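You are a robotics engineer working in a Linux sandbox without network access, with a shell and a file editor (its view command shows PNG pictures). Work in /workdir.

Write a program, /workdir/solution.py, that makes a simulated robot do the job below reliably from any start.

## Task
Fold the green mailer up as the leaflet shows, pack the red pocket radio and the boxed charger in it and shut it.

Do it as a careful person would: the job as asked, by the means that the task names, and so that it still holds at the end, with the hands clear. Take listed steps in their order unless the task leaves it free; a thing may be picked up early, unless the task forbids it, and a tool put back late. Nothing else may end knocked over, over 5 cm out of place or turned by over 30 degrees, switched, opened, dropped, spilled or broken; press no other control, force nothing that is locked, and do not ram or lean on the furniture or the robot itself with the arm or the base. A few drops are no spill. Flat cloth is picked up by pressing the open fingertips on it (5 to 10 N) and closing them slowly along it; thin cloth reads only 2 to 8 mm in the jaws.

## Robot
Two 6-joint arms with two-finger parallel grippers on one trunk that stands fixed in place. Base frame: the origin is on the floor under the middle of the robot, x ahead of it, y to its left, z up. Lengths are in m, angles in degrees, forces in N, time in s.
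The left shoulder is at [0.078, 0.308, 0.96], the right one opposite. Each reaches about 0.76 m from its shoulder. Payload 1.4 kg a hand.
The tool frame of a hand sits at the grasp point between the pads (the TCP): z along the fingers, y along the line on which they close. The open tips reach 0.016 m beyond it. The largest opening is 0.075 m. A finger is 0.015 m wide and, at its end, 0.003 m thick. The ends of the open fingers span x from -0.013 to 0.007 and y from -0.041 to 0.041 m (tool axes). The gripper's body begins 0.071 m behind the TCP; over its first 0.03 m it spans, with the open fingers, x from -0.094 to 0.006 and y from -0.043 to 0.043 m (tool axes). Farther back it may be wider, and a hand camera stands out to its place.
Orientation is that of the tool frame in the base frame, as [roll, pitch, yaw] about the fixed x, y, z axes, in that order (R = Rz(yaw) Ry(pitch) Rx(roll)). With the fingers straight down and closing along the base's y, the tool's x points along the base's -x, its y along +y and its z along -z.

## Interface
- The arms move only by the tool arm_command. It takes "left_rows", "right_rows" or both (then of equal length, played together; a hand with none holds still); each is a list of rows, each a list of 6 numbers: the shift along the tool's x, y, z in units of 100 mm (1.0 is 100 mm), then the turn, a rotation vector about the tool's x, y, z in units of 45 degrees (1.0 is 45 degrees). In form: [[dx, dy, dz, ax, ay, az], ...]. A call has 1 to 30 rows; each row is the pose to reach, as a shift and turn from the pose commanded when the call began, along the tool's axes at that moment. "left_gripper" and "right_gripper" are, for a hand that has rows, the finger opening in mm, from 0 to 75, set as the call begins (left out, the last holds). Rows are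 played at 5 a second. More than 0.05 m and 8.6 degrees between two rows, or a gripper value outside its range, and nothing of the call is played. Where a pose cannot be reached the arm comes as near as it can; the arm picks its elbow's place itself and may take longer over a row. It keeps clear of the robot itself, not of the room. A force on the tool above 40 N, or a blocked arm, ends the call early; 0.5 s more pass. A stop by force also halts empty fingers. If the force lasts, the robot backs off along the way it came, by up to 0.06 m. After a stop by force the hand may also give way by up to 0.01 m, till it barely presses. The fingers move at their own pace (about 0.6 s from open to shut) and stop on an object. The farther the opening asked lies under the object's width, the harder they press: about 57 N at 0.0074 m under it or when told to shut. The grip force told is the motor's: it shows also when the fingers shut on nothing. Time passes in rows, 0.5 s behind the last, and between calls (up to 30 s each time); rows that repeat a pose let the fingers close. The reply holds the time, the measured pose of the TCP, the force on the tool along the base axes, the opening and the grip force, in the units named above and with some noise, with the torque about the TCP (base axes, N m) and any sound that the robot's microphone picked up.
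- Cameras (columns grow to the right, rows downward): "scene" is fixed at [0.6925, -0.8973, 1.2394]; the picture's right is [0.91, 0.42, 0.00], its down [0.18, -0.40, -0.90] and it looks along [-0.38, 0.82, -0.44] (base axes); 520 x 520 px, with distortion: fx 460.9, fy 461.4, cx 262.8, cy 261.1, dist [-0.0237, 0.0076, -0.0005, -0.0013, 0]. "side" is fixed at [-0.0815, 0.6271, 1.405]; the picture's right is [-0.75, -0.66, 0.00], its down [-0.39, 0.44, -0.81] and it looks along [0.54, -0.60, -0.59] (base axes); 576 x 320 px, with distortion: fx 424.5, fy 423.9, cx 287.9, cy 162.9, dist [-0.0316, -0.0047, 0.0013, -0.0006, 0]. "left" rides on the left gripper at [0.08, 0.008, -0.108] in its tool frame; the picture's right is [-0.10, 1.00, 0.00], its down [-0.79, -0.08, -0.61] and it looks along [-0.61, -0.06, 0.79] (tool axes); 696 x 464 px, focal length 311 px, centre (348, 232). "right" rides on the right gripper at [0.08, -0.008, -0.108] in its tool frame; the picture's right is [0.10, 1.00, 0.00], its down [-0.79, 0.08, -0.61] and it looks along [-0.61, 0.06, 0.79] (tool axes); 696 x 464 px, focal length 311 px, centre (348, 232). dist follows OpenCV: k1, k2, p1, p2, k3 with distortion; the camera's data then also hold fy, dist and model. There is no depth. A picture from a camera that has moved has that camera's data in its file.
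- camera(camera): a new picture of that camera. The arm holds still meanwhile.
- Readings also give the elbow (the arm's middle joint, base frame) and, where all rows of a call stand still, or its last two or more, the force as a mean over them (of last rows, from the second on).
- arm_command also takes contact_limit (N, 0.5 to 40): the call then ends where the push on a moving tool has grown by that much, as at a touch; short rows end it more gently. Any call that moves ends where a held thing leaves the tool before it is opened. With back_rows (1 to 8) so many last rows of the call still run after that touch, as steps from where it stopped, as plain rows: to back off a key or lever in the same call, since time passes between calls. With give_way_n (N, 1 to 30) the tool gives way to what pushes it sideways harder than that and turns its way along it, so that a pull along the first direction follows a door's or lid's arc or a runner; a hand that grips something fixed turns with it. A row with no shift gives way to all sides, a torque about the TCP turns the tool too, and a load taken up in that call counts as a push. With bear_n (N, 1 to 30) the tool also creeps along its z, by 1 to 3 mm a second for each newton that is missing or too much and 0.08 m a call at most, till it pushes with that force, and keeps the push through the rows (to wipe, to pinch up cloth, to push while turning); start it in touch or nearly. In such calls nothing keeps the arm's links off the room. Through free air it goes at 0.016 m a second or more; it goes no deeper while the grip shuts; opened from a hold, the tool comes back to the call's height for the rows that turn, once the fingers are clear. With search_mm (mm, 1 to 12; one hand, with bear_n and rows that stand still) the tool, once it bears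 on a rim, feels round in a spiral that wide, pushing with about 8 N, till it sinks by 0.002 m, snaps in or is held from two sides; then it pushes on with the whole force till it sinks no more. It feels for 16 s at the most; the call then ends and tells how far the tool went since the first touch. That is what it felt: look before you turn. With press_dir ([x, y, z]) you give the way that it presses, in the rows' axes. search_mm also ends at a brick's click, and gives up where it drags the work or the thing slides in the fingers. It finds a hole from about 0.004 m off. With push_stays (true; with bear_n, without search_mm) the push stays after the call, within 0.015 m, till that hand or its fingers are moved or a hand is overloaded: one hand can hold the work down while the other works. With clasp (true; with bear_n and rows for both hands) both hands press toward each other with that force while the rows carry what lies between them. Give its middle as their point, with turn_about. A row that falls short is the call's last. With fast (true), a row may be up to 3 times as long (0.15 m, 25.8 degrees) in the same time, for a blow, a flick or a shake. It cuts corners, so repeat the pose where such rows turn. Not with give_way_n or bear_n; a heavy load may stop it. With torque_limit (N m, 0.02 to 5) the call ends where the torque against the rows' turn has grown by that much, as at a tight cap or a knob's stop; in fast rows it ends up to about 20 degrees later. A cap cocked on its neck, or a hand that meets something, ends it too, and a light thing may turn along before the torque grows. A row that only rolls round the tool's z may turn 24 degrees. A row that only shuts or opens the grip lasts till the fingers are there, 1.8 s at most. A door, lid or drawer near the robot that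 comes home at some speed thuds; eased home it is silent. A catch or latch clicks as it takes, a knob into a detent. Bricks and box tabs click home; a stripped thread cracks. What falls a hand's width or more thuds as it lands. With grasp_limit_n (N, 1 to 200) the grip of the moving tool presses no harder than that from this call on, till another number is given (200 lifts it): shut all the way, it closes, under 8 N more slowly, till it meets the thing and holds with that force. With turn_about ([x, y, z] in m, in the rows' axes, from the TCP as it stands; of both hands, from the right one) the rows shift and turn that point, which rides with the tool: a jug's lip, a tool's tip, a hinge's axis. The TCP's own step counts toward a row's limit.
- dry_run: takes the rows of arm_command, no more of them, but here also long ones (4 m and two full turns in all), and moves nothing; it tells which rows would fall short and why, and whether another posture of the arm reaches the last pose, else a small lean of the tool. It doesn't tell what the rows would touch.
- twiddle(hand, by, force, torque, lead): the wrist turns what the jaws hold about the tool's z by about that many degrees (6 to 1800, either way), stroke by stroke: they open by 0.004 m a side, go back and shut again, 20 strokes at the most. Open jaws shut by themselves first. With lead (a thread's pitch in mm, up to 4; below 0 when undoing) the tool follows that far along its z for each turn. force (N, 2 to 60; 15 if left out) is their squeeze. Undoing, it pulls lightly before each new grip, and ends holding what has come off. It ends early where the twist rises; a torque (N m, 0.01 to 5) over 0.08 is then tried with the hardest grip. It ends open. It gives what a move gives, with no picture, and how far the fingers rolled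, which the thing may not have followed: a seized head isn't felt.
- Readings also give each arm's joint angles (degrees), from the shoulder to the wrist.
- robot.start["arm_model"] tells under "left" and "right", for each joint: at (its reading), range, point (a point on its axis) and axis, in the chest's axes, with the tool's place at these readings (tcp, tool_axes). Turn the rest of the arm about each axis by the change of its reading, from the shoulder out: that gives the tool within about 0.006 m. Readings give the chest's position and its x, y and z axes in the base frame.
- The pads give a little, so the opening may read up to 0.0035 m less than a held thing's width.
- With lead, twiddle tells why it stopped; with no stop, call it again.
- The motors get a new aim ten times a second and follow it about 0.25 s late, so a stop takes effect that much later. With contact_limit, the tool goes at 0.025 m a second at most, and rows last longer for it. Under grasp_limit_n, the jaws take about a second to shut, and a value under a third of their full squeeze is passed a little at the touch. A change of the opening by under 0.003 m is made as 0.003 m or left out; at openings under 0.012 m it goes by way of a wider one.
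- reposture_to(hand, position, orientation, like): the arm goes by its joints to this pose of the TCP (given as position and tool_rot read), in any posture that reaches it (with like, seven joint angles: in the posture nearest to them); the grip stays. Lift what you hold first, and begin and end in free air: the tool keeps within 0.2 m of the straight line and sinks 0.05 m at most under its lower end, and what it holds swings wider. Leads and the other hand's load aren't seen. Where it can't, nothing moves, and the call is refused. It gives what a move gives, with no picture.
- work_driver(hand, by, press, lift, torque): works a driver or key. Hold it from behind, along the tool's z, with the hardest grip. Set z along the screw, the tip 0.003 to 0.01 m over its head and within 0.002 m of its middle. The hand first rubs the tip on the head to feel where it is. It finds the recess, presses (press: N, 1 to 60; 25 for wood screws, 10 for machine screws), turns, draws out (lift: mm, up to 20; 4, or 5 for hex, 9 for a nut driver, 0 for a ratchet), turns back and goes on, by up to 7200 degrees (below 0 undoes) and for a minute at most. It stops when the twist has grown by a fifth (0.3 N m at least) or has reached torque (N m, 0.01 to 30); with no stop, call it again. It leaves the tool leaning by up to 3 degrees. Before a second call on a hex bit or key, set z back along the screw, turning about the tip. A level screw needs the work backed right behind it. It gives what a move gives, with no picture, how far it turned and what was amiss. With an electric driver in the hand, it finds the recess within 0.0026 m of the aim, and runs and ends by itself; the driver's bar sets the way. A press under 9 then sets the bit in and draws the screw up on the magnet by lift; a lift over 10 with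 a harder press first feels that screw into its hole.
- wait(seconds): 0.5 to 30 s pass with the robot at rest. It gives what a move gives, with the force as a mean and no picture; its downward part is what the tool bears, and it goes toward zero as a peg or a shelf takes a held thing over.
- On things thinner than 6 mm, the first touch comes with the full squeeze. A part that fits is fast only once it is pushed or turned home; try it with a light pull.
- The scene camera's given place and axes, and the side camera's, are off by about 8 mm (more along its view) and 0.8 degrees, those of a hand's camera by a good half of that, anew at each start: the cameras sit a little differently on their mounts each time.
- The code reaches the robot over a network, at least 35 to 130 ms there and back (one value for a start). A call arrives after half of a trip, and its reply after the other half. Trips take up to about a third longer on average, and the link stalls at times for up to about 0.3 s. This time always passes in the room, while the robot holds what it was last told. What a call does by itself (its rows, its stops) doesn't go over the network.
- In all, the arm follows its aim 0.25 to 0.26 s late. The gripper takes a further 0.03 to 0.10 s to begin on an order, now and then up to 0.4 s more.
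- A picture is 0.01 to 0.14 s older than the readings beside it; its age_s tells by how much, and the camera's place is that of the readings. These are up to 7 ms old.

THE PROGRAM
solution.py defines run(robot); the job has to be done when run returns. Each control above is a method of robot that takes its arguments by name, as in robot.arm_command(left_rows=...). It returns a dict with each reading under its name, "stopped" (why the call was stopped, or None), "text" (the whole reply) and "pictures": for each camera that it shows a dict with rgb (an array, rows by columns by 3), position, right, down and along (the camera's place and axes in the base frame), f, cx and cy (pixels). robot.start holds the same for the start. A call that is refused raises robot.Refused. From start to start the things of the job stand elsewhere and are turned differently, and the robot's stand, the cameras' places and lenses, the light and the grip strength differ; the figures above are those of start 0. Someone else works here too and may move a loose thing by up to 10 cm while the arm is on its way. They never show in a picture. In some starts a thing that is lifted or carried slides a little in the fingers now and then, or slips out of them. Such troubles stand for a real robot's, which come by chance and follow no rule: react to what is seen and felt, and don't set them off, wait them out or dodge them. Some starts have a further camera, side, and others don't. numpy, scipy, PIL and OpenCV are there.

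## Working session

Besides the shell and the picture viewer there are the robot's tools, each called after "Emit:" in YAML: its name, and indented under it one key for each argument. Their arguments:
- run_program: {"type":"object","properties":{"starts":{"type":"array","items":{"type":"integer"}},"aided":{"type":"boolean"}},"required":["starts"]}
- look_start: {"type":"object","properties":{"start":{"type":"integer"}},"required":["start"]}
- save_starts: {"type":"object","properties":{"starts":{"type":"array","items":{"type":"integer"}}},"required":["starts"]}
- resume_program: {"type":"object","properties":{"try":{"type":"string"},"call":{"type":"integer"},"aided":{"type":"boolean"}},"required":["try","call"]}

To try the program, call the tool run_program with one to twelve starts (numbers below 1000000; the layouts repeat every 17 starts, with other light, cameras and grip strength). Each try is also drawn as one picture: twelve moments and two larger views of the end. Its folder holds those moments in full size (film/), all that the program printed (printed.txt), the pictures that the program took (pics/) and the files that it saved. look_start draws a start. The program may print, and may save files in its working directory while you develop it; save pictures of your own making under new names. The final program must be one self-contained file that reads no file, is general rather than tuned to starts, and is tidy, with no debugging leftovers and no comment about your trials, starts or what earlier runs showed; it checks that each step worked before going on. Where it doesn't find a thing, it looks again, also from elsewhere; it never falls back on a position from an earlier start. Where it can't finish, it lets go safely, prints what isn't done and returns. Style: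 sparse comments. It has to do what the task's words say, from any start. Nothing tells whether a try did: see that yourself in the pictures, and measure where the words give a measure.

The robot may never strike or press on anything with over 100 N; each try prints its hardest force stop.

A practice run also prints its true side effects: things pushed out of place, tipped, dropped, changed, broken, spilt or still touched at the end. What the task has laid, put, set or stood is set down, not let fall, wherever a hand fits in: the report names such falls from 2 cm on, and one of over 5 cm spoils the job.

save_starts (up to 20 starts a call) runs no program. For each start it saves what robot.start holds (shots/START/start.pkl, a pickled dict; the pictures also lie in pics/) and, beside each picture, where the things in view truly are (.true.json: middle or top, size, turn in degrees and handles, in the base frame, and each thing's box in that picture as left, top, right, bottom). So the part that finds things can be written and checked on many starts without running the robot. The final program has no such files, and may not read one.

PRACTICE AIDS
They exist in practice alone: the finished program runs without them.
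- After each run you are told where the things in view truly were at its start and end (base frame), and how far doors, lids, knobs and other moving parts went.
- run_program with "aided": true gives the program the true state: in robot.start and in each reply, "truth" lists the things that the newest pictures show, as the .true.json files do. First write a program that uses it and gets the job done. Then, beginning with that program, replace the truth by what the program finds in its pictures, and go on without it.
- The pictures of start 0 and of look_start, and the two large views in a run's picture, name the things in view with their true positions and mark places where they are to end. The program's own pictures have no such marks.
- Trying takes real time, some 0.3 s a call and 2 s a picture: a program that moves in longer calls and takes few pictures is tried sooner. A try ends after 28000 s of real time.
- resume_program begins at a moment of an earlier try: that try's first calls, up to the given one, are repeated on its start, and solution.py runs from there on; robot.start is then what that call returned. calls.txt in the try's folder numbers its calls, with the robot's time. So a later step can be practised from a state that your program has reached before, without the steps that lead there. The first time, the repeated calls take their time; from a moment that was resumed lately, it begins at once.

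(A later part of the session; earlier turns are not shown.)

```bash
cd /workdir && cat src/steps.py src/walls.py
```

```text
def sideways(hand, tilt, lean):
    """Tool axes for a side wall: closing across it, tilted in toward the box and leaning away from the lid."""
    return sided(hand, 180, tilt, 270) @ turn((0, 1, 0), -lean)


class Folding(Walls):
    def ear(self, hand, wall):
        s, name = -SIDE[hand], f'{hand} {wall} ear'
        if wall == 'back':
            start = 166 if hand == 'right' else 150
            way, holds = 1, [(start, 50, start + 92), (150, 50, 242), (140, 48, 230), (125, 45, 215)]
        else:
            way, holds = -1, [(176, 52, 267), (169, 52, 261), (165, 52, 258), (163, 51, 256)]

        def step(angle, force):
            *hold, y = [np.interp(angle, (0, 35, 90, 140), column) for column in (*zip(*holds), (60, 64, 70, 64))]
            point, normal = self.spot(name, {name: angle}, s * 127, way * y)
            return sided(hand, *hold), np.maximum(point - 6 * normal, (-np.inf, -np.inf, 8)), force * normal

        R, behind = step(0, 0)[0], 80 + 25 / np.tan(np.radians(max(45, self.mailer.folds[wall])))
        aside = self.at(R, s * 170, way * 55, 85)
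        self.rig.move({hand: [aside, self.at(R, s * 157, way * behind, 35), self.at(R, s * 153, way * behind, 15)]}, {hand: 0})
        self.rig.move({hand: [self.at(R, s * x, way * behind, 9) for x in (150, 126)]}, speed=0.012)
        self.sweep(hand, [step(*a) for a in ((0, 2), (20, 3), (40, 2.5), (65, 2), (90, 2), (115, 2), (140, 2))])
        self.rig.move({hand: self.leaning(hand, *step(160, 1.5))}, speed=0.008, rest=1)
        self.mailer = self.mailer.changed({name: 85})
        self.rig.move({hand: [self.leaning(hand, *step(angle, 0)) for angle in (140, 115, 90, 60)] + [aside]}, speed=0.02)

    def press_up(self, hand, wall):
        """Stand a wall up again that has been leant back."""
        s = -SIDE[hand]
        arc = Arc(s * 82, 51.4, 90) if wall == 'back' else Arc(s * 65, -51.4, -90)
        R = sided(hand, 182, 60, 272) if wall == 'back' else sided(hand, 135, 34, 325)
        aside = pose(p=self.mailer.place[:3, :3] @ mm(s * 90, 0, 20))
        first = self.leaning(hand, *arc.push(R, 42, 42))
        self.rig.move({hand: [aside @ first, first]}, {hand: 0})
        self.rig.move({hand: [self.leaning(hand, *arc.push(R, a, 38, f)) for a, f in ((70, 1), (92, 4))]}, speed=0.008, rest=2)
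        self.rig.move({hand: [first, aside @ first]}, speed=0.02)

    def side(self, hand):
        s, outward = -SIDE[hand], 90 + 90 * SIDE[hand]
        self.pin_base(other(hand))
        if self.spot(f'{hand} inner', {}, s * 214, 0)[0][2] < 14:
            self.lift_edge(hand, Arc(s * 154.5, -22, outward), 59.5, sideways(hand, 7, 5),
                           ((0, 10, 0), (8, 10, 1.3), (16, 10, 1.5), (24, 9, 1.5), (34, 7.5, 1), (48, 6, 0)))
        self.crease_top(hand)
        self.stand_by(other(hand))

    def side_bent(self, hand):
        self.check_place(doubts={f'{hand} outer': 12, f'{hand} top': 20, f'{hand} inner': 5})
        outer, top = (self.mailer.folds[f'{hand} {part}'] for part in ('outer', 'top'))
        if outer > 18 and outer + top > 62:
            return True
        self.retire(*HANDS)
        return False

    def crease_top(self, hand):
        """Clamp the inner wall and the strip beside it, and fold the outer wall's top crease over the fingertips."""
        s = -SIDE[hand]
        arc = Arc(s * 93.2, -30, 90 + 90 * SIDE[hand])
        R = sideways(hand, 57, 15)
        lower = pad(40, -np.sign(R[2, 1]))
        self.rig.move({hand: [self.at(R, s * 232, -30, z, lower) for z in (40, 4)]}, {hand: 40})
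        self.rig.move({hand: [self.at(R, s * x, -30, z, lower) for x, z in ((185, 4), (160, 12))]}, speed=0.012)
        self.sweep(hand, [(R, arc.point(a, 59) - 1.5 * arc.up(a), 2 * arc.up(a)) for a in (22, 30)], lower)
        for opening in (24, 10):
            self.rig.move({hand: self.leaning(hand, R, arc.point(30, 59) - 1.5 * arc.up(30), 2 * arc.up(30), pad(opening, np.sign(lower[1])))},
                          {hand: opening}, speed=0.004)
        self.sweep(hand, [(R, arc.point(31, 59), 1.5 * arc.up(31))] * 2)
        self.clamp(hand, 40)

        def held(outer, wall, force):
            R = sideways(hand, 90 - wall, 15)
            return self.leaning(hand, R, arc.point(outer, 58) + 2.5 * arc.out((outer + wall) / 2 + 45), force * arc.up(outer))

        self.stand_by(other(hand))
        self.rig.move({hand: [held(*p) for p in ((28, 50, -1), (22, 70, -2.5), (13, 96, -3), (5, 121, -3.5))]}, speed=0.008, spin=5, rest=2)
        self.rig.move({hand: [held(8, 100, -1), held(12, 75, 0)]}, speed=0.008, spin=5)
        self.pin_base(other(hand))
        self.rig.move({hand: [held(*p) for p in ((25, 80, 2.5), (45, 90, 3.5), (62, 102, 4.5))]}, speed=0.008, spin=5, rest=2)
        self.rig.move({hand: [held(50, 97, 1), held(38, 90, 0)]}, speed=0.008, spin=5)
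        self.mailer = self.mailer.changed({f'{hand} outer': 30, f'{hand} top': 53})
        self.rig.move({}, {hand: 30}, rest=2)
        self.rig.move({hand: held(38, 90, 0) @ pose(p=mm(0, 0, -80))})

    def hold_walls(self, hand):
        """Draw the front and back walls upright by the two ears on this hand's side, and keep them so."""
        toward = np.clip(86 - yaw_of(self.mailer.place), 172, 183)
        s, edge, R = -SIDE[hand], mm(-28, 0, -8), sided(hand, toward, 46, toward)
        self.rig.move({hand: [self.at(R, s * 125, -12, 120, edge)]}, {hand: 50})
        self.rig.move({hand: [self.at(R, s * 98, -1, 68, edge)]}, {hand: 73})
        point = vec(s * 98, 2, 57)
        point = point + self.sweep(hand, [(R, point + 6 * UP, np.zeros(3))] * 2, edge)
        for opening, force in ((73, 4), (73, 9), (73, 13), (63, 13), (52, 13)):
            self.rig.move({hand: self.leaning(hand, R, point, -force * UP, edge)}, {hand: opening}, speed=0.01, rest=2)
            twist = rotvec((inv(self.mailer.place) @ self.arms[hand].true())[:3, :3] @ R.T)[0]
            R = turn((1, 0, 0), np.degrees(twist)) @ R

    def roll(self, hand):
        """With one finger behind the outer wall, roll the inner wall over the ears with the other and pinch it home."""
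        s, lead, clicks = -SIDE[hand], np.zeros(3), self.rig.clicks

        def jaws(tilt, lean, opening, x, z, push=0.0, down=0.0):
            R = sideways(hand, tilt, lean)
            point, tip = vec(s * (x + max(0, -tilt) * (58 - z) / 57), -12, z), pad(opening, np.sign(s * R[0, 1]))
            return point, tip, self.leaning(hand, R, point + lead, vec(-s * push, 0, -down), tip)

        def go(steps, opening, force, rest=2):
            self.rig.move({hand: [jaws(*step)[2] for step in steps]}, {hand: opening}, speed=0.008, spin=3, rest=rest, grasp_limit_n=force)

        self.rig.move({hand: [jaws(30, 10, 48, 235, 90)[2], jaws(55, 10, 48, 222, 24)[2]]}, {hand: 48})
        for step in ((55, 12, 48, 165, 24, 1), (54, 14, 48, 134, 26, 2), (43, 18, 48, 110, 30, 3, 1), (28, 22, 48, 94.5, 26, 3, 3.5),
                     (19, 24, 40, 94.5, 23, 2, 3.5), (8, 26, 33, 94.5, 19, 1, 3)):
            go([step], step[2], 30)
            point, tip, _ = jaws(*step)
            lead = np.clip(lead + 0.6 * (point - self.tip_at(hand, tip)), -6, 6)
        for opening in (30, 17, 30, 17):
            go([(-8 if opening > 20 else -2, 26, opening, 94.5, 18, 0, 1.5)], opening, 30)
            closing = [(tilt, 26, width, 94.5, 19) for tilt, width in ((-8, 22), (-5, 18), (-2, 13), (1, 9.5)) if width < opening]
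            for force in (15, 22, 32):
                go(closing, 0, force, 5)
                closing = closing[-1:]
                if self.rig.width(hand) < 12:
                    go([(-2, 26, 9.5, 94.5, 12, 0, 4)], 0, force, 5)
                    go([(0, 26, 9, 94.5, 12)], 9, force, 6)
                    break
            tab(self, hand, f'opened {opening} pinched {force}')  #D
            if self.rig.clicks > clicks:
                break
        self.mailer = self.mailer.changed({f'{hand} {part}': 90 for part in ('outer', 'top', 'inner', 'front ear', 'back ear')})
        self.rig.move({hand: self.at(sideways(hand, 0, 26), s * 90, -12, 14)}, {hand: 36}, rest=1, grasp_limit_n=200)
        self.rig.move({hand: [self.at(sideways(hand, 0, lean), s * 90, -14, z) for lean, z in ((26, 20), (16, 82))]}, speed=0.02)

    def seat(self, hand):
        """Lay the side of the shut fingers on the rolled wall's top and press."""
        s, R = -SIDE[hand], sideways(hand, 68, 10)
        flank = mm(-8, -9 * np.sign(R[2, 1]), -4)
        self.rig.move({hand: [self.at(sideways(hand, 30, 10), s * 110, -14, 100), self.at(R, s * 88, -12, 75, flank)]}, {hand: 0}, grasp_limit_n=200)
        self.rig.move({hand: [self.leaning(hand, R, vec(s * 88, -12, 60), -f * UP, flank) for f in (1, 14)]}, speed=0.012, spin=4, rest=1)
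        rub = [self.leaning(hand, R, vec(s * 88, -12, 60), vec(f, 0, -17), flank) for f in (0, 4, -4, 4, -4, 4, -4, 0)]
        self.rig.move({hand: rub}, speed=0.012, spin=4, rest=3)

    def pin_base(self, hand):
        self.pin(hand, sided(other(hand), 52, 27, 280), -SIDE[hand] * 33, -12, 20, above=80)

    def stand_by(self, hand):
        self.unpin(hand, max(0.01, 0.08 - self.tip_at(hand)[2] / 1000))
        self.rig.move({hand: self.at(sided(other(hand), 40, 33, 280), -SIDE[hand] * 70, -20, 90)})

    def retire(self, *hands):
        self.rig.move({hand: BENCH @ with_tip(sided(hand, 130, 20, 310), mm(-SIDE[hand] * 290, -60, 150)) for hand in hands})

    def with_base_pinned(self, hand, step, *walls):
        self.retire(*HANDS)
        self.pin_base(other(hand))
        for wall in walls:
            step(hand, wall)
        self.stand_by(other(hand))

    def stand_at(self, least, doubt):
        self.check_place(doubts={'front': 8, 'back': 8} | dict.fromkeys(least, doubt), view=self.flank_view)
        return all(self.mailer.folds[name] >= angle for name, angle in least.items())

    def fold_ears(self):
        for hand, wall in product(HANDS, ('back', 'front')):
            name = f'{hand} {wall} ear'
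            self.repeat(lambda: self.with_base_pinned(hand, self.ear, wall), lambda: self.stand_at({name: 55}, 45), f'the {name} does not stay folded in')
            self.mailer = self.mailer.changed({name: 85})
            if gap(self.home, BENCH)[1] > 1:
                self.work_at(BENCH)
        self.repeat(lambda: self.with_base_pinned('right', self.press_up, 'front', 'back'), lambda: self.stand_at({'front': 68, 'back': 68}, 10),
                    'the front and back walls lean too far out')

    def lock(self, hand):
        if hand == 'left':
            self.hold_walls('right')
            self.roll('left')
            self.unpin('right', 0.05)
            self.rig.move({'right': self.at(slanted(174, 40, 174), 130, -30, 120)})
            self.seat('left')
        else:
            self.seat('left')
            self.roll('right')
            self.seat('right')
            self.stand_by('right')
        self.stand_by('left')

    def locked(self, hand, clicks):
        """A tab that has clicked home holds its wall up."""
        parts = [f'{hand} {part}' for part in ('outer', 'top', 'inner')]
        self.check_place(doubts=dict.fromkeys(parts, 3 if self.rig.clicks > clicks else 20) | {'front': 5, 'back': 5})
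        return self.rig.clicks > clicks and self.mailer.folds[parts[0]] > 80

    def lock_side(self, hand):
        self.retire(*HANDS)
        self.repeat(lambda: self.side(hand), lambda: self.side_bent(hand), f'the {hand} side wall does not bend')
        stage(self, f'{hand}_bent')  #D
        clicks = self.rig.clicks
        self.repeat(lambda: self.lock(hand), lambda: self.locked(hand, clicks), f'the {hand} side wall does not lock')


class Walls(Handling):
    """The front and back walls are folded with the lid to the robot's right: the left hand is at the front, the right at the lid."""
    FRONT, BACK = Arc(20, -51.4, -90), Arc(0, 51.4, 90)

    def under(self, hand, angle, reach, tilt, force=0.0):
        arc = self.FRONT if hand == 'left' else self.BACK
        return self.leaning(hand, *arc.push(slanted(arc.inward, tilt, 0), angle, reach, force))

    def stand_off(self, inside=False):
        """Hold both hands clear, the right one behind the lid or over the base."""
        right = self.at(slanted(180, 15, 0), 40, -40, 110) if inside else self.at(slanted(-90, 22, 0), 10, 215, 170)
        self.travel({'left': self.at(slanted(105, 24, 0), 5, -185, 135), 'right': right}, 75)

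    def break_creases(self):
        """Bend the blank at the back wall's foot, then at the front wall's, so that fingers fit under both."""
        self.pin('right', slanted(-90, 45, 0), 20, 75, 20)
        if self.mailer.folds['back'] < 6:
            self.lift_edge('left', Arc(20, 51.4, -90), 160.8, slanted(90, 5, 0),
                           ((0, 10, 0), (7, 10.1, 0), (15, 10.3, -0.2), (24, 10.1, -1.8), (33, 9.7, -3.3), (44, 9.1, -5)))
        self.rig.move({'left': [self.at(slanted(90, 30, 0), 20, -135, 70), self.under('left', 6, 85, 58)]}, {'left': 0})
        self.rig.move({'left': [self.under('left', 4, reach, 58) for reach in (70, 46)]}, speed=0.015)
        self.unpin('right', 0.06)
        self.pin('right', slanted(-90, 30, 0), 20, 5, 20, above=70)
        self.rig.move({'left': [self.under('left', angle, 48, 58, force) for angle, force in ((15, 5), (30, 6), (45, 5))]}, speed=0.008, rest=1)
        self.rig.move({'left': [self.under('left', 20, 48, 58), self.under('left', 15, 80, 58), self.at(slanted(90, 56, 0), 0, -110, 60)]})
        self.unpin('right', 0.10)
        self.mailer = self.mailer.changed({'front': 18, 'base': 10, 'back': 0})

    def back_wall(self):
        go = lambda *steps, speed=0.008: self.rig.move({'right': [self.under('right', *step) for step in steps]}, speed=speed, rest=1)
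        self.pin('left', slanted(90, 55, 0), 0, -25, 18, above=45)
        low = np.clip(self.mailer.folds['back'] - 9, 4, 8)
        self.rig.move({'right': [self.at(slanted(-90, 30, 0), 0, 275, 140), self.under('right', low + 3, 245, 58)]}, {'right': 0})
        go((low, 228, 58), (low, 185, 58), speed=0.03)
        go((15, 180, 65, 1), (30, 150, 72, 1.5), (45, 100, 70, 2.5), speed=0.012)
        go((60, 60, 62, 4), (75, 46, 55, 5), (90, 46, 45, 5))
        go((110, 46, 30, 5), (135, 46, 20, 5))
        T = self.arms['left'].true()
        self.rig.move({'left': [T, raised(T, 0.005), self.at(slanted(90, 55, 0), 0, -110, 32), self.at(slanted(90, 50, 0), 0, -200, 50)]})
        for step in ((148, 45, 10, 10), (155, 45, 5, 15), (158, 45, 5, 20)):
            go(step)
        go((145, 46, 10, 5), (120, 46, 25, 2), (90, 46, 45), (60, 60, 50), (50, 150, 35), speed=0.02)
        self.mailer = self.mailer.changed({'back': 80, 'left back ear': -8, 'right back ear': -8})

    def front_wall(self):
        over, R = slanted(180, 22, 0), slanted(90, 57, 0)
        self.rig.move({'right': [self.at(over, 0, 150 if self.tip_at('right')[1] > 60 else -15, 235), self.at(over, -20, -15, 235)]})
        self.pin('right', slanted(240, 10, 0), -22, 10, 20, above=150)
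        self.rig.move({'left': [self.at(slanted(90, 45, 0), 22, -135, 50), self.under('left', 6, 80, 58)]}, {'left': 0})
        self.rig.move({'left': self.under('left', 6, 46, 58)}, speed=0.015)
        self.sweep('left', [self.FRONT.push(R, angle, 48, min(6, angle / 7)) for angle in (20, 35, 50, 65, 80, 95, 110, 122, 134)])
        self.sweep('left', [self.FRONT.push(R, angle, 48, force) for angle, force in ((143, 10), (148, 15), (150, 16))])
        self.rig.move({'left': [self.under('left', *step) for step in ((135, 46, 52, 3), (100, 46, 55, 1), (60, 55, 50), (55, 120, 40))]}, speed=0.02)
        self.unpin('right', 0.10)
        self.mailer = self.mailer.changed({'front': 80, 'left front ear': -8, 'right front ear': -8})

    def carry(self, way):
        """Draw the mailer over the table by its front wall."""
        point, _ = self.spot('front', {}, 30, -79)
        R = turn((1, 0, 0), 90 - self.mailer.folds['front']) @ slanted(180, 18, 0)
        self.travel({'right': self.at(R, *(point - 70 * R[:, 2])), 'left': PARKED['left']}, 30)
        self.rig.move({'right': self.at(R, *point)}, speed=0.02)
        self.clamp('right', 20)
        grip = inv(self.mailer.place) @ self.arms['right'].true()
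        self.rig.move({'right': [place @ grip for place in way]}, spin=5, rest=2)
        place = self.arms['right'].true() @ inv(grip)
        self.mailer = self.mailer.changed(place=on_table(*place[:2, 3], yaw_of(place)))
        self.rig.move({}, {'right': 30}, rest=3, grasp_limit_n=200)
        self.rig.move({'right': self.at(R, *(point - 70 * R[:, 2]))})

    def walls_reach(self, least, doubt, inside=False):
        self.stand_off(inside)
        doubts = {'base': 6, 'lid': 6} | dict.fromkeys(least, doubt)
        if not self.observe(doubts):
            self.overlook(doubts)
            self.stand_off(inside)
        self.mailer = self.mailer.changed({'base': 0, 'back': self.mailer.folds['base'] + self.mailer.folds['back']})
        return all(self.mailer.folds[name] >= angle for name, angle in least.items())

    def stand_walls(self):
        self.stand_off()
        self.repeat(self.break_creases, lambda: self.walls_reach({'front': 8, 'back': 6}, 10), 'the creases of the front and back walls do not bend')
        self.repeat(self.back_wall, lambda: self.walls_reach({'back': 68}, 20), 'the back wall does not stay up')
        self.repeat(self.front_wall, lambda: self.walls_reach({'front': 66}, 20, True), 'the front wall does not stay up')
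        self.attempt(lambda: self.carry(self.turning_way()))
        self.check_place(0.015, 5)

    def work_at(self, place):
        self.home = place
        self.check_place(0.012, 4)

    def check_place(self, shift=0.025, angle=7, **viewpoint):
        """Look at the mailer, and draw it back to its working place if it has strayed."""
        for _ in range(4):
            self.overlook(**viewpoint)
            if np.all(np.less(gap(self.mailer.place, self.home), (shift, angle))):
                return
            turned = abs(wrap(yaw_of(self.mailer.place) - yaw_of(self.home))) > 45
            way = self.turning_way()[3:] if turned else [blend(self.mailer.place, self.home, s) for s in (0.33, 0.67, 1)]
            self.attempt(lambda: self.carry(way))
        raise Trouble('the mailer cannot be brought to where both hands reach it')
```

```bash
cd /workdir && for s in 35 40; do echo == $s; grep -n "" runs/080_start$s/log.txt | tail -32 | cut -c1-220; done
```

```text
== 35
48:#303 push 7.2 floor -0.2 [-213.8  -20.4    0.2] other 5.2
49:#304 push 10 floor -0.2 [-214.2  -21.     0.2] other 5.1
50:#305 lift r60 slip3
51:#330 SEEN [387. -30.] -90 moved [-3. -0.] 0 mis 0.016>0.009 err [8.0, -0.0, 1] lo=35/33 lt=48/47 li=0/3
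52:#330 ck left_bent call 330
53:#350 heard: click
54:#351 opened 30 pinched 15 [89.7, 81.1, 99.2] tab X86.79 z1.64 w10.0 clicks 1 f91.2 b90.9 [-89.2 -14.1  10. ]
55:#363 SEEN [388. -30.] -90 moved [ 0. -0.] 0 mis 0.050>0.015 err [7.0, -0.0, 1] f=86/91 b=86/-99
56:#363 ck 6 call 363
57:#363 --- the right side wall t1092
58:#369 push 2.0 floor 0.5 [222.2 -24.7   0.9] other 6.6
59:#370 push 3.2 floor 0.5 [213.8 -24.7   0.9] other 7.6
60:#371 push 4.4 floor 0.5 [213.6 -25.    0.6] other 6.1
61:#372 push 7.2 floor 0.5 [214.1 -25.3   0.8] other 6.0
62:#373 push 10 floor 0.5 [214.3 -25.3   0.9] other 5.6
63:#374 lift r60 slip1
64:#399 SEEN [383. -29.] -89 moved [-4.  2.] 1 mis 0.044>0.031 err [5.0, -1.0, 2] ro=30/32 rt=47/47 ri=2/4
65:#399 ck right_bent call 399
66:#413 heard: click
67:#414 opened 30 pinched 15 [89.6, 81.6, 98.9] tab X86.99 z1.59 w8.8 clicks 2 f90.5 b90.9 [91.1 -9.4 12.9]
68:#426 SEEN [386. -28.] -90 moved [2. 1.] -1 mis 0.031>0.020 err [8.0, 0.0, 0] f=86/90 b=83/-99
69:#426 ck 7 call 426
70:#426 --- packing t1365
71:#429 SEEN [386. -28.] -90 moved [1. 0.] 0 mis 0.086>0.027 err [8.0, 0.0, 0] 
72:#438 SEEN [368. -31.] -91 moved [-1. -2.] -1 mis 0.034>0.027 err [9.0, -1.0, 0] 
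73:#441 radio [ 628. -224.] -122 [0.59, 0.6, 0.59] err (array([2., 4.]), 1, 0.749, 0)
74:#451 radio [ 495. -293.] -144 [0.65, 0.65, 0.65] err (array([2., 2.]), 0, 0.749, 0)
75:#466 radio in box 0.59
76:#469 SEEN [376. 138.] -83 moved [  8. 169.] 7 mis 2.439>0.218 err [-11.0, -45.0, 77] 
77:#472 SEEN [387.  99.] -67 moved [ 19. 130.] 23 mis 1.878>0.170 err [-0.0, -84.0, 93] f=141/90 b=77/91 l=-24/4 rfe=94/90 rbe=99/-99 ro=124/90 rt=90/95 ri=90/84 lfe=68/90 lbe=60/-99 lo=86/-99 lt=166/95 li=125/-99 t=1/-1
78:#475 SEEN [386. 108.] -66 moved [ 18. 140.] 25 mis 2.144>0.189 err [-1.0, -75.0, 94] f=136/90 b=91/91 l=-16/4 rfe=98/90 rbe=90/-99 ro=120/90 rt=90/95 ri=90/84 lfe=90/-99 lbe=90/-99 lo=58/-99 lt=50/95 li=60/84 t=-0/-1 
79:#475 TROUBLE in packing: the mailer is not seen in the shape that it should have
== 40
43:#290 push 7.2 floor 1.4 [-213.1  -20.5    2.1] other 7.2
44:#291 push 10 floor 1.4 [-213.3  -20.6    2.2] other 7.1
45:#292 lift r59 slip3
46:#317 SEEN [388. -32.] -91 moved [-1. -1.] 0 mis 0.021>0.008 err [-2.0, 4.0, 0] lo=33/32 lt=46/48 li=2/3
47:#317 ck left_bent call 317
48:#338 heard: click
49:#339 opened 30 pinched 22 [89.6, 82.7, 97.7] tab X86.87 z1.46 w10.0 clicks 1 f89.2 b90.8 [-90.8 -17.1   7.9]
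50:#351 SEEN [388. -30.] -91 moved [0. 1.] -0 mis 0.058>0.010 err [-5.0, 5.0, 1] f=85/89 b=89/-99
51:#351 ck 6 call 351
52:#351 --- the right side wall t1043
53:#357 push 2.0 floor 0.8 [215.2 -19.5   2.9] other 9.8
54:#358 push 3.2 floor 0.8 [213.6 -20.6   0.8] other 6.5
55:#359 push 4.4 floor 0.8 [213.9 -20.5   0.8] other 6.1
56:#360 push 7.2 floor 0.8 [214.1 -20.8   1.4] other 6.1
57:#361 push 10 floor 0.8 [214.  -20.9   1.1] other 5.8
58:#362 lift r60 slip7
59:#387 SEEN [392. -31.] -91 moved [ 4. -0.] -0 mis 0.046>0.011 err [-4.0, 3.0, 1] ro=34/31 rt=43/54 ri=0/-0
60:#387 ck right_bent call 387
61:#400 heard: click
62:#402 opened 30 pinched 15 [89.6, 81.8, 98.5] tab X86.78 z1.57 w10.4 clicks 2 f89.1 b90.8 [ 89.5 -10.6  11.8]
63:#414 SEEN [390. -29.] -91 moved [-2.  1.] 0 mis 0.013>0.012 err [-6.0, 5.0, 1] f=85/-99 b=85/-99
64:#414 ck 7 call 414
65:#414 --- packing t1313
66:#417 SEEN [391. -30.] -92 moved [ 1. -0.] -0 mis 0.040>0.012 err [-5.0, 4.0, 0] 
67:#426 SEEN [368. -31.] -91 moved [-1. -1.] -1 mis 0.018>0.015 err [-2.0, 3.0, 0] 
68:#440 radio [ 619. -314.] -6 [0.63, 0.64, 0.63] err (array([4., 3.]), 0, 0.749, 0)
69:#450 radio [ 495. -317.] -4 [0.64, 0.64, 0.64] err (array([3., 3.]), -1, 0.749, 0)
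70:#465 radio in box 0.58
71:#468 SEEN [373. 172.] -44 moved [  5. 204.] 47 mis 1.984>0.200 err [3.0, -73.0, 85] 
72:#471 SEEN [472. 185.] -96 moved [104. 217.] -5 mis 1.963>0.236 err [102.0, -60.0, 33] f=97/90 b=181/90 l=-14/-99 rfe=96/89 rbe=104/89 ro=112/90 rt=87/95 ri=94/85 lfe=1/89 lbe=90/-99 lo=90/90 lt=143/95 li=140/85 t=15/-
73:#474 SEEN [457. 214.] -39 moved [ 89. 245.] 52 mis 1.924>0.150 err [87.0, -31.0, 90] f=-6/90 b=39/90 l=-17/0 rfe=98/89 rbe=109/89 ro=125/90 rt=105/95 ri=96/85 lfe=64/89 lbe=90/-99 lo=122/90 lt=124/-99 li=120/85 t=-11/
74:#474 TROUBLE in packing: the mailer is not seen in the shape that it should have
```

```bash
cd /workdir && ls runs/080_start35 runs/080_start35/film | head -60; sed -n 455,470p runs/080_start35/trace.txt | cut -c1-260; grep -n "" runs/080_start35/calls.txt | sed -n 450,472p | cut -c1-200
```

```text
runs/080_start35:
calls.txt
ck_1.pkl
ck_2.pkl
ck_3.pkl
ck_4.pkl
ck_5.pkl
ck_6.pkl
ck_7.pkl
ck_left_bent.pkl
ck_right_bent.pkl
film
film.png
log.txt
pics
printed.txt
seen_139.pkl
seen_154.pkl
seen_176.pkl
seen_185.pkl
seen_204.pkl
seen_223.pkl
seen_242.pkl
seen_261.pkl
seen_280.pkl
seen_294.pkl
seen_330.pkl
seen_363.pkl
seen_399.pkl
seen_426.pkl
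seen_429.pkl
seen_438.pkl
seen_46.pkl
seen_469.pkl
seen_472.pkl
seen_475.pkl
seen_54.pkl
seen_62.pkl
seen_76.pkl
seen_90.pkl
seen_98.pkl
solution.py
texts.txt
trace.txt
views.pkl

runs/080_start35/film:
00_0s.png
01_30s.png
02_64s.png
03_108s.png
04_153s.png
05_215s.png
06_306s.png
07_420s.png
08_578s.png
09_678s.png
10_794s.png
11_890s.png
450:450 850.1 s arm_command
451:451 850.2 s camera
452:452 852.3 s arm_command
453:453 854.1 s arm_command
454:454 857.5 s arm_command
455:455 858.9 s arm_command
456:456 861.9 s arm_command
457:457 864.7 s arm_command
458:458 866.2 s arm_command
459:459 867.8 s arm_command
460:460 869.8 s arm_command
461:461 871.2 s arm_command
462:462 872.4 s arm_command
463:463 873.6 s arm_command
464:464 876.2 s arm_command
465:465 878.0 s arm_command
466:466 878.1 s camera
467:467 881.8 s arm_command
468:468 881.9 s camera
469:469 882.0 s camera
470:470 885.3 s arm_command
471:471 885.4 s camera
472:472 885.5 s camera
```

```bash
cd /workdir && cat src/arm.py && sed -n 1,200p src/devx.py
```

```text
TIP = mm(1, 0, 16)
STIFFNESS = np.radians(vec(78, 78, 78, 15, 15, 15))
FLEX = vec(0.03, 0.04, 0.05, 0.35, 0.45, 0.1)
FRICTION_LAG = vec(0.1, 0.3, 0.3, 0.2, 0.2, 0.2)


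class Trouble(Exception):
    """The job can't go on."""


class Mishap(Trouble):
    """A step went wrong and may be tried again."""


def weight_torques(hand, q):
    T, lines = forward(hand, q)
    p = [point for point, _ in lines]
    masses = [(0.8, (p[1] + p[2]) / 2, 1), (0.4, p[2], 1), (0.6, (p[2] + p[3]) / 2, 2), (0.4, p[3], 2),
              (0.4, p[4], 3), (0.9, apply(T, mm(-40, 0, -90)), 5)]
    out = np.zeros(6)
    for j, (point, axis) in enumerate(lines):
        lever = sum(m * (c - point) for m, c, last in masses if last >= j)
        out[j] = 9.8 * (lever[0] * axis[1] - lever[1] * axis[0])
    return out


def camera_pose(picture):
    u, _, vt = np.linalg.svd(np.c_[picture['right'], picture['down'], picture['along']])
    return pose(u @ vt, picture['position'])


def tool_pose(reply, hand):
    return pose(Rot.from_euler('xyz', reply[hand + '_tool_rot'], degrees=True).as_matrix(), reply[hand + '_position'])


class Arm:
    """Translates between the poses that the motors read and the true ones."""

    def __init__(self, hand, start):
        self.hand = hand
        self.offsets, self.flex, self.base = np.zeros(6), FLEX.copy(), np.eye(4)
        self.drift = np.zeros(6)
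        self.sent = self.wanted = self.read = tool_pose(start, hand)
        self.stated_mount = inv(self.read) @ camera_pose(start['pictures'][hand])
        self.mount = self.stated_mount
        self.opening, self.unsettled = 75.0, False

    def true(self, read=None):
        q = inverse(self.hand, self.read if read is None else read)
        load = STIFFNESS * (q - inverse(self.hand, self.wanted)) if read is None else 0.0
        return self.base @ forward(self.hand, q + self.offsets + self.flex * (weight_torques(self.hand, q) + load))[0]

    def lag(self):
        """The most that a joint reads off its aim, in degrees."""
        return np.abs(inverse(self.hand, self.read) - inverse(self.hand, self.wanted)).max()

    def aim(self):
        return self.true(self.wanted)

    def reading_for(self, T):
        q = inverse(self.hand, inv(self.base) @ T)
        if q is None:
            raise Trouble(f'the {self.hand} hand cannot reach so far')
        q = q - self.offsets
        return forward(self.hand, q - self.flex * weight_torques(self.hand, q))[0]

    def slack(self, T):
        try:
            return margin(self.hand, self.reading_for(T))
        except Trouble:
            return -50.0

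    def leant_in(self, T):
        """The pose, leant about the fingertips if the wrist can't get so far."""
        if self.slack(T) > -50:
            return T
        tip = apply(T, TIP)
        axis = unit(np.cross(T[:3, 2], tip - (0.06, 0.3 * SIDE[self.hand], 1.03)))
        for angle in range(2, 21, 2):
            if self.slack(leant := about(tip, axis, angle) @ T) > 2:
                return leant
        raise Trouble(f'the {self.hand} hand cannot reach so far')

    def pushing(self, T, force, point=TIP):
        """The aim that makes the soft arm exert a force with the tool at T."""
        q = inverse(self.hand, inv(self.base) @ self.leant_in(T))
        tool, lines = forward(self.hand, q)
        torques = np.array([np.cross(axis, apply(tool, point) - c) @ force for c, axis in lines])
        return self.base @ forward(self.hand, q + torques * (1 / STIFFNESS + FLEX))[0]

    def ahead_of_friction(self, before, after):
        """The command that brings the readings to a pose in spite of the joints' friction."""
        q0, q1 = inverse(self.hand, before), inverse(self.hand, after)
        if q0 is None or q1 is None:
            raise Trouble(f'the {self.hand} hand cannot reach so far')
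        self.drift = np.clip(self.drift + 2.0 * (q1 - q0), -FRICTION_LAG, FRICTION_LAG)
        return forward(self.hand, np.clip(q1 + self.drift, *(JOINT_RANGE + (0.5, -0.5)).T))[0]


class Rig:
    def __init__(self, robot):
        self.robot, self.reply = robot, robot.start
        self.clicks, self.lost_at, self.mending = 0, None, False
        self.arms = {hand: Arm(hand, robot.start) for hand in HANDS}

    def take(self, reply):
        self.reply = reply
        self.clicks += 'heard: click' in reply['text']
        for hand, arm in self.arms.items():
            arm.read = tool_pose(reply, hand)

    def settle(self, hand):
        """Make the pose that the controller holds a known one."""
        arm = self.arms[hand]
        angles = Rot.from_matrix(arm.read[:3, :3]).as_euler('xyz', degrees=True)
        arm.sent = arm.wanted = arm.read
        arm.drift = np.zeros(6)
        try:
            self.take(self.robot.reposture_to(hand=hand, position=arm.read[:3, 3].tolist(), orientation=angles.tolist(),
                                              like=list(self.reply[hand + '_joint angles'])))
            arm.unsettled = False
        except self.robot.Refused:
            arm.unsettled = True

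    def move(self, paths, grips=None, speed=0.03, spin=6.5, rest=0, **options):
        """Lead the hands through lists of true poses, in step."""
        grips = grips or {}
        paths = {hand: [path] if isinstance(path, np.ndarray) else list(path) for hand, path in paths.items()}
        count = max([len(path) for path in paths.values()], default=1)
        legs = {}
        for hand in sorted({*paths, *grips}):
            arm = self.arms[hand]
            stops = [arm.wanted] + [arm.reading_for(arm.leant_in(T)) for T in paths.get(hand, [])]
            legs[hand] = stops + stops[-1:] * (count + 1 - len(stops))
        rows = {hand: [] for hand in legs}
        for i in range(count):
            size = np.max([gap(stops[i], stops[i + 1]) for stops in legs.values()], 0)
            n = max(1, int(np.ceil(max(size[0] / speed, size[1] / spin) - 1e-6)))
            for hand, stops in legs.items():
                rows[hand] += [blend(stops[i], stops[i + 1], (k + 1) / n) for k in range(n)]
        for hand in rows:
            rows[hand] += rows[hand][-1:] * rest
        for i in range(0, len(next(iter(rows.values()))), 30):
            stopped = self.play({hand: r[i:i + 30] for hand, r in rows.items()}, grips, options)
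            if stopped and 'left the tool' not in stopped:
                raise Mishap(stopped)
            if stopped:
                self.lost_at = {hand: arm.true() for hand, arm in self.arms.items()}
                row = re.search(r'row (\d+)', stopped)
                done = i + (int(row[1]) - 1 if row else 29)
                left = {hand: [self.arms[hand].true(T) for T in r[done:] or r[-1:]] for hand, r in rows.items()}
                return self.move(left, grips, speed + 0.001, spin + 0.1, **options)

    def play(self, rows, grips, options):
        """Send one call; gives the reason if it was stopped."""
        call, sent = {}, {}
        for hand, poses in rows.items():
            arm = self.arms[hand]
            commands = [arm.ahead_of_friction(a, b) for a, b in zip([arm.wanted] + poses, poses)]
            steps = [inv(arm.sent) @ T for T in commands]
            call[hand + '_rows'] = [[*(10 * T[:3, 3]), *(np.degrees(rotvec(T)) / 45)] for T in steps]
            sent[hand] = commands[-1]
            if hand in grips:
                call[hand + '_gripper'] = arm.opening = float(grips[hand])
        self.take(self.robot.arm_command(**call, **options))
        stopped = self.reply['stopped']
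        for hand, T in sent.items():
            self.arms[hand].sent, self.arms[hand].wanted = T, rows[hand][-1]
        trace(self, rows)  #D
        short = [hand for hand in rows if f'{hand} hand out of reach' in self.reply['text']]
        astray = HANDS if stopped else [hand for hand in rows if short or self.arms[hand].unsettled]
        self.mend(astray, [hand for hand in astray if hand not in (rows if stopped else short)])
        return stopped

    def mend(self, astray, resuming):
        """Settle hands whose commanded pose is in doubt, and take some of them back to their aims."""
        aims = {hand: self.arms[hand].aim() for hand in resuming}
        for hand in astray:
            self.settle(hand)
        if aims and not self.mending:
            try:
                self.mending = True
                self.move(aims, speed=0.02, spin=4, rest=1)
            finally:
                self.mending = False

    def width(self, hand):
        return 1000 * self.reply[hand + '_grip_width']

    def look(self, camera):
        picture = self.robot.camera(camera=camera)['pictures'][camera]
        view = View(picture, camera)
        if camera in self.arms:
            view.tool = view.pose @ inv(self.arms[camera].stated_mount)
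            self.locate(view)
        return view

    def locate(self, view):
        arm = self.arms[view.camera]
        view.pose = arm.true(view.tool) @ arm.mount


# ---------------- development only
import os, pickle, time, sys, types
def pickles():
    if __name__ != '__main__':
        m = types.ModuleType(__name__); m.__dict__.update(globals()); sys.modules[__name__] = m
np.set_printoptions(suppress=True, precision=1, linewidth=200)
class Spy:
    def __init__(s, robot):
        pickles(); s.r = robot; s.start = robot.start; s.Refused = robot.Refused; s.n = 0; s.truth = {}; s.log = []; s.fresh = []; s.note(robot.start); s.fresh = []
    def note(s, r):
        s.both = s.fresh + (r.get('truth') or []); s.fresh = r.get('truth') or []
        for t in s.fresh: s.truth[t['name'].replace('green mailer ', '')] = t
    def __getattr__(s, name):
        if name.startswith('__'): raise AttributeError(name)
        f = getattr(s.r, name)
        def call(**kw):
            r = f(**kw); s.n += 1
            if name == 'camera': s.note(r)
            if r.get('stopped'):
                open('log.txt', 'a').write(f'#{s.n} STOP {r["stopped"][:100]}\n')
                if 'left the tool' not in r['stopped']: print(f'  #{s.n} STOP', r['stopped'][:100])
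            for l in r['text'].split('\n'):
                if any(w in l for w in ('sound', 'hear', 'short', 'near', 'click', 'micro')):
                    open('log.txt', 'a').write(f'#{s.n} {l[:200]}\n')
                    if 'click' not in l: print(f'  #{s.n}', l[:150])
            return r
        return call
def show(rig, tag=''):
    o = []
    for t in rig.robot.fresh:
        n = t['name']
        if n == 'green mailer': o.append(f"M{t['centre']} y{t['yaw']} t{t['tilt']}")
        elif 'moves' in t and abs(t['now']) > 0.6 and not (getattr(rig, 'brief', 0) and any(w in n for w in (' ear', 'wall'))): o.append(''.join(w[0] for w in n.split()[2:]) + (n.split()[2][1] if len(n.split()) == 3 else '') + f"={t['now']:.0f}")
    print(f'  #{rig.robot.n}', tag, ' '.join(o))
def peek(rig, tag='', cam='scene'):
    v = rig.look(cam); show(rig, tag); t = [t for t in rig.robot.fresh if t['name'] == 'green mailer']; job = globals().get('JOB')
    if t and job and getattr(rig, 'watch', True) and np.hypot(*(t[0]['centre'][:2] - job.mailer.place[:2, 3])) > 0.007: print('MOVED'); raise SystemExit
    return v
def save(job, name):
    spy = job.rig.robot; job.rig.robot = None; rep = job.rig.reply; job.rig.reply = {k: v for k, v in rep.items() if k != 'pictures'}
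    pickle.dump((job, spy.n), open(f'ck_{name}.pkl', 'wb')); job.rig.robot = spy
    log(job, f'ck {name} call {spy.n}')
def load(robot, path):
    pickles()
    job, n = pickle.load(open('/workdir/runs/' + path, 'rb')); job.rig.robot = Spy(robot); job.rig.robot.n = n; globals()['JOB'] = job
    for a in job.arms.values(): a.__dict__.setdefault('unsettled', False)
    if not hasattr(job, 'home'): job.choose_places()
    for a, b in zip(job.items, job_items()): a.top, a.bordered = b.top, b.bordered
    return job
BALLS = np.array([(0, 0, 8, 8), (-8, 0, -20, 19), (-18, 0, -45, 27), (-55, 0, -58, 27), (-20, 0, -86, 43), (-68, 0, -86, 43), (-44, 0, -130, 36), (-44, 0, -170, 38), (-44, 0, -210, 38), (45, 0, -110, 22), (88, 0, -117, 29)]) / 1000
def cloud(w):
    P = []
    for z in np.arange(-71, -4, 6.):
        x0 = np.interp(z, [-71, -60, 16], [-90, -80, -5]); t = np.interp(z, [-60, -20, 0, 16], [26, 10, 5.5, 3])
        for s in (1, -1):
            P += [(x, s * (w / 2 + y), z) for x in np.linspace(x0, 7, 5) for y in (0, t)]
    P += [(x, y, z) for x in np.linspace(-94, 6, 7) for y in np.linspace(-43, 43, 6) for z in (-71, -86, -101)]
    P += [(-44 + 32 * np.cos(a), 32 * np.sin(a), z) for a in np.arange(0, 6.2, .7) for z in np.arange(-110, -200, -15)]
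    P += [(x, y, z) for x in (20, 40) for y in (-15, 15) for z in (-100, -125)]
    P += [(x, y, z) for x in (62, 85, 106) for y in (-24, 0, 24) for z in (-96, -118, -140)]
    return np.array(P) / 1000
def _cyl(c, a, r, t0, t1):
    a = vec(*a); u = unit(np.cross(a, (0.3, 0.5, 0.8))); v = np.cross(a, u)
    return [vec(*c) + t * a + k * r * (np.cos(b) * u + np.sin(b) * v) for t in np.linspace(t0, t1, max(2, int((t1 - t0) / 14))) for b in np.arange(0, 6.2, .45) for k in ((1, .5) if t in (t0, t1) else (1,))]
L4 = np.array(_cyl((399, 0, 324), (0, 0, 1), 33, 30, 88) + _cyl((325, 0, 324), (0, 1, 0), 34, -38, 38) + _cyl((365, 0, 324), (0, 1, 0), 22, -38, 38)) / 1000
L3 = np.array(_cyl((325, 0, 324), unit((-245, 0, -60)), 32, 20, 250)) / 1000
def body(h, T, w):
    """points of the hand and wrist, for a commanded or true tool pose"""
    q = inverse(h, T); P = [apply(T, cloud(w))]
    if q is not None:
        F = np.eye(4); o = vec(0, 0.3 * SIDE[h], 0.96)
        for j, ((p, a), d) in enumerate(zip(joint_lines(h)[:4], q - HOME)):
            F = F @ about(p, a, d)
            if j == 2: P.append(apply(F, L3 + o))
        P.append(apply(F, L4 + o))
    return np.vstack(P)
def card_gap(m, pts):
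    out = {}
    for n, T in m.frames().items():
        q = apply(inv(T), pts); near = np.abs(q[:, 2]) < 0.03; c = (CORNERS[n][:, :2] * 1000).astype(np.float32)
        d = [np.hypot(max(0, -cv2.pointPolygonTest(c, (float(p[0] * 1000), float(p[1] * 1000)), True)), p[2] * 1000) for p in q[near]]
        if d: out[n] = min(d) - 1.35
    return out
LEAFLET = [0.528, 0.13]
def leaflet_gap(P, foot=None):
    x0, y0 = foot or LEAFLET; z = P[:, 2] - TABLE
    front = (x0 - P[:, 0]) * 0.808 + z * 0.589
    return 1000 * np.linalg.norm(np.maximum(np.c_[front, y0 - P[:, 1], z - 0.27], 0), axis=1).min()
class Fake:
    """offline stand-in that goes where it is told, and reports tight spots"""
    Refused = RuntimeError
    def __init__(s, job):
        s.job = job; s.start = job.rig.reply; s.T = {h: job.arms[h].sent for h in HANDS}; s.n = 0; s.fresh = []; s.truth = {}
    def reply(s):
        r = dict(s.start); r['stopped'] = None; r['text'] = ''
        for h in HANDS:
            r[h + '_position'] = s.T[h][:3, 3]; r[h + '_tool_rot'] = Rot.from_matrix(s.T[h][:3, :3]).as_euler('xyz', degrees=True); r[h + '_grip_width'] = s.job.arms[h].opening / 1000
        return r
    def arm_command(s, **kw):
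        s.n += 1; B = dict(s.T); worst = {}; who = sys._getframe(3).f_code.co_name; who2 = sys._getframe(4).f_code.co_name
        def low(k, v, lim):
            if v < lim: worst[k] = min(worst.get(k, 1e9), round(float(v)))
        for i in range(len(kw.get('left_rows') or kw['right_rows'])):
            true = {}
            for h in HANDS:
                a = s.job.arms[h]
                if h + '_rows' in kw:
                    r = np.array(kw[h + '_rows'][i]); T = B[h] @ pose(Rot.from_rotvec(np.radians(45 * r[3:])).as_matrix(), r[:3] / 10)
                    d, g = gap(s.T[h], T); k = 3 if kw.get('fast') else 1
                    if d > 0.05 * k or g > 8.6 * k: print('ROW TOO LONG', s.n, h, d, g)
                    s.__dict__.setdefault('rec', []).append((s.n, h, T, a.opening, s.job.mailer.changed()))
                    s.T[h] = T; low(h[0] + 'joint', margin(h, T), 4)
                T = a.true(s.T[h]); tip = apply(T, TIP)[2] - TABLE
                if tip < 0: T = raised(T, -tip)
                true[h] = T; P = body(h, T, a.opening)
                if h + '_rows' in kw:
                    if tip > -0.004: low(h[0] + 'table', (P[P[:, 2] > -1][120:, 2].min() - TABLE) * 1000, 8)
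                    Q = body(h, s.T[h], a.opening); m = (Q[:, 2] > .83) & (Q[:, 2] < .94)
                    if m.any(): low(h[0] + 'beam', (Q[m, 0].min() - .13) * 1000, 20)
                    low(h[0] + 'leaflet', leaflet_gap(P), 25)
                    if (getattr(s, 'card', 0) or who in ('travel', 'retire', 'stand_off')) and tip > -0.004:
                        for n, v in card_gap(s.job.mailer, P).items(): low(h[0] + ':' + n, v, 4)
            from scipy.spatial import cKDTree
            cl, cr = (body(h, s.T[h], s.job.arms[h].opening) for h in HANDS)
            dd, ii = cKDTree(cl).query(cr); j = dd.argmin()
            if dd[j] * 1000 < min(20, worst.get('hands', 99)): worst['where'] = (i, (apply(inv(s.T['left']), cl[ii[j]]) * 1000).round().tolist(), (apply(inv(s.T['right']), cr[j]) * 1000).round().tolist())
            low('hands', dd[j] * 1000, 20)
        if worst: print(f'  #{s.n} {who}<{who2}', worst)
        return s.reply()
    def wait(s, **kw): s.n += 1; return s.reply()
def offline(job):
    job.rig.robot = Fake(job); job.rig.look = lambda c: None
    return job
def tips(job, tag='', hand=None, tip=None):
    for h in ([hand] if hand else HANDS):
        t = TIP if tip is None else tip; a = job.arms[h]; Mi = inv(job.mailer.place); r = job.rig.reply
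        p = job.tip_at(h, t); w = 1000 * apply(Mi @ a.true(a.wanted), t)
        print(f'  #{job.rig.robot.n} {tag} {h[0]}', p, 'lag', w - p, 'F', Mi[:3, :3] @ np.array(r.get(h + '_mean force', r[h + '_force'])), 'w', round(r[h + '_grip_width'] * 1000))
def polar(job, hand, arc):
    p = job.tip_at(hand) - arc.origin; u = p @ arc.out(0)
    tips(job, f'r{np.hypot(u, p[2]):.0f} a{np.degrees(np.arctan2(p[2], u)):.0f}', hand)
LONG = {'front': 'front wall', 'back': 'back wall', 'tuck': 'tuck flap'}
def truth_name(c):
    return LONG.get(c) or c.replace('outer', 'outer wall').replace('inner', 'inner wall').replace('top', 'wall top').replace('wing', 'lid wing')
LOG = []
def log(job, text, loud=False):
    n = getattr(job.rig.robot, 'n', 0); open('log.txt', 'a').write(f'#{n} {text}\n')
    if loud or text.split()[0].isupper() and not text.startswith('SEEN'): print(f'#{n}', text)
def seen(job, m, creases, sighting, views):
    tr = getattr(job.rig.robot, 'truth', {}); t = tr.get('green mailer'); now = {x['name'].replace('green mailer ', '') for x in job.rig.robot.both}
    err = t and (1000 * (m.place[:2, 3] - t['centre'][:2])).round().tolist() + [round(wrap(yaw_of(m.place) - t['yaw']))]
    d = 1000 * (m.place[:2, 3] - job.mailer.place[:2, 3])
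    log(job, f'SEEN {(m.place[:2, 3] * 1000).round()} {yaw_of(m.place):.0f} moved {d.round()} {wrap(yaw_of(m.place) - yaw_of(job.mailer.place)):.0f} mis {sighting.mismatch(job.mailer):.3f}>{sighting.mismatch(m):.3f} err {err} ' +
        ' '.join(f"{''.join(w[0] for w in c.split())}={m.folds[c]:.0f}/{tr[truth_name(c)]['now'] if truth_name(c) in now else -99:.0f}" for c in creases if creases[c] > 3 or not t))
    pickle.dump(([(v.camera, v.pose) for v in views], job.mailer, m, creases, job.stand, {c: tr.get(truth_name(c), {}).get('now') for c in PANELS}), open(f'seen_{job.rig.robot.n}.pkl', 'wb'))
def report(job, views=None):
    t = job.rig.robot.truth.get('green mailer'); m = job.mailer; c = job.calibration
    job.off = t and m.place[:2, 3] - t['centre'][:2]
    log(job, f'cal {(m.place[:2, 3] * 1000).round()} {yaw_of(m.place):.0f} err {t and (1000 * job.off, round(wrap(yaw_of(m.place) - t["yaw"]), 1))} rms {np.sqrt(np.mean(c.fit.fun[40:] ** 2)):.2f} n {len(c.sights)}')
    if views: log(job, f'table {np.round([job.table.near, job.table.far, job.table.right, job.table.left], 2).tolist()} stand {job.stand.place[:2, 3].round(3).tolist()} {yaw_of(job.stand.place):.0f} A {job.first[:2, 3].round(3).tolist()} W {job.turning[1]:.2f}')
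def report_item(job, item):
    t = job.rig.robot.truth.get({'radio': 'red pocket radio', 'charger': 'boxed charger'}[item.name]); P = item.place
    log(job, f'{item.name} {(P[:2, 3] * 1000).round()} {yaw_of(P):.0f} {item.scores} err {t and ((1000 * (P[:2, 3] - job.off - t["centre"][:2])).round(), round(wrap(yaw_of(P) - t["yaw"])), t["centre"][2], t.get("tilt"))}')
def tab(job, hand, tag=''):
    t = job.rig.robot.truth
    if not t: return log(job, f'{tag} w{job.rig.width(hand):.1f} clicks {job.rig.clicks}')
    job.rig.look(hand); a = [t[truth_name(f'{hand} {p}')]['now'] for p in ('outer', 'top', 'inner')]; c = np.radians(np.cumsum(a)); L = vec(58.1, 6.8, 58.9)
    log(job, f'{tag} {a} tab X{93.2 + L @ np.cos(c):.2f} z{1.35 + L @ np.sin(c):.2f} w{job.rig.width(hand):.1f} clicks {job.rig.clicks} f{t["front wall"]["now"]} b{t["back wall"]["now"]} {job.tip_at(hand)}')
def watch(job, tag=''):
    if 'DRY' in globals() or not job.rig.robot.truth: return
    job.rig.robot.camera(camera='scene'); job.rig.robot.camera(camera='left'); t = job.rig.robot.truth; now = {x['name'].replace('green mailer ', '') for x in job.rig.robot.both}
    g = lambda n: round(t[n]['now']) if n in now else None
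    log(job, f"w {tag} lid {g('lid')} tuck {g('tuck flap')} box {(1000 * np.array(t['green mailer']['centre'][:2])).round() if 'green mailer' in now else None} r{job.tip_at('right')[1:].round()}")
def trace(rig, rows):
    if 'DRY' in globals(): return
    o = []
    for h in rows:
        a = rig.arms[h]; q, w = inverse(h, a.read), inverse(h, a.wanted); r = rig.reply
        o.append(f"{h[0]} n{len(rows[h])} tip{(1000 * apply(a.true(), TIP)).round().astype(int).tolist()} dq{None if q is None or w is None else (q - w).round(1).tolist()} F{np.round(r.get(h + '_mean force', r[h + '_force'])).astype(int).tolist()} w{1000 * r[h + '_grip_width']:.0f}")
    f = sys._getframe(3); names = []
    while f and len(names) < 3: names.append(f.f_code.co_name); f = f.f_back
    open('trace.txt', 'a').write(f"#{rig.robot.n} {'<'.join(names)} {' | '.join(o)}\n")
    open('texts.txt', 'a').write(f"#{rig.robot.n} {rig.reply['text'][:400]!r}\n")
def stage(job, name):
    if 'DRY' not in globals(): save(job, name)
def run(robot):
    import traceback
    if RESUME: job = load(robot, RESUME)
    else: job = globals()['JOB'] = Shutting(Spy(robot))
    t0 = time.time()
    try:
        for k, (name, do) in list(enumerate(stages(job)))[FIRST:LAST + 1]:
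            log(job, f'--- {name} t{time.time() - t0:.0f}'); do(); job.calibration.views = []; save(job, str(k + 1))
        print('DONE', job.rig.robot.n, round(time.time() - t0))
    except (Trouble, robot.Refused) as e:
        log(job, f'TROUBLE in {name}: {e}')
    except Exception:
        log(job, 'CRASH ' + traceback.format_exc()[-600:])
```

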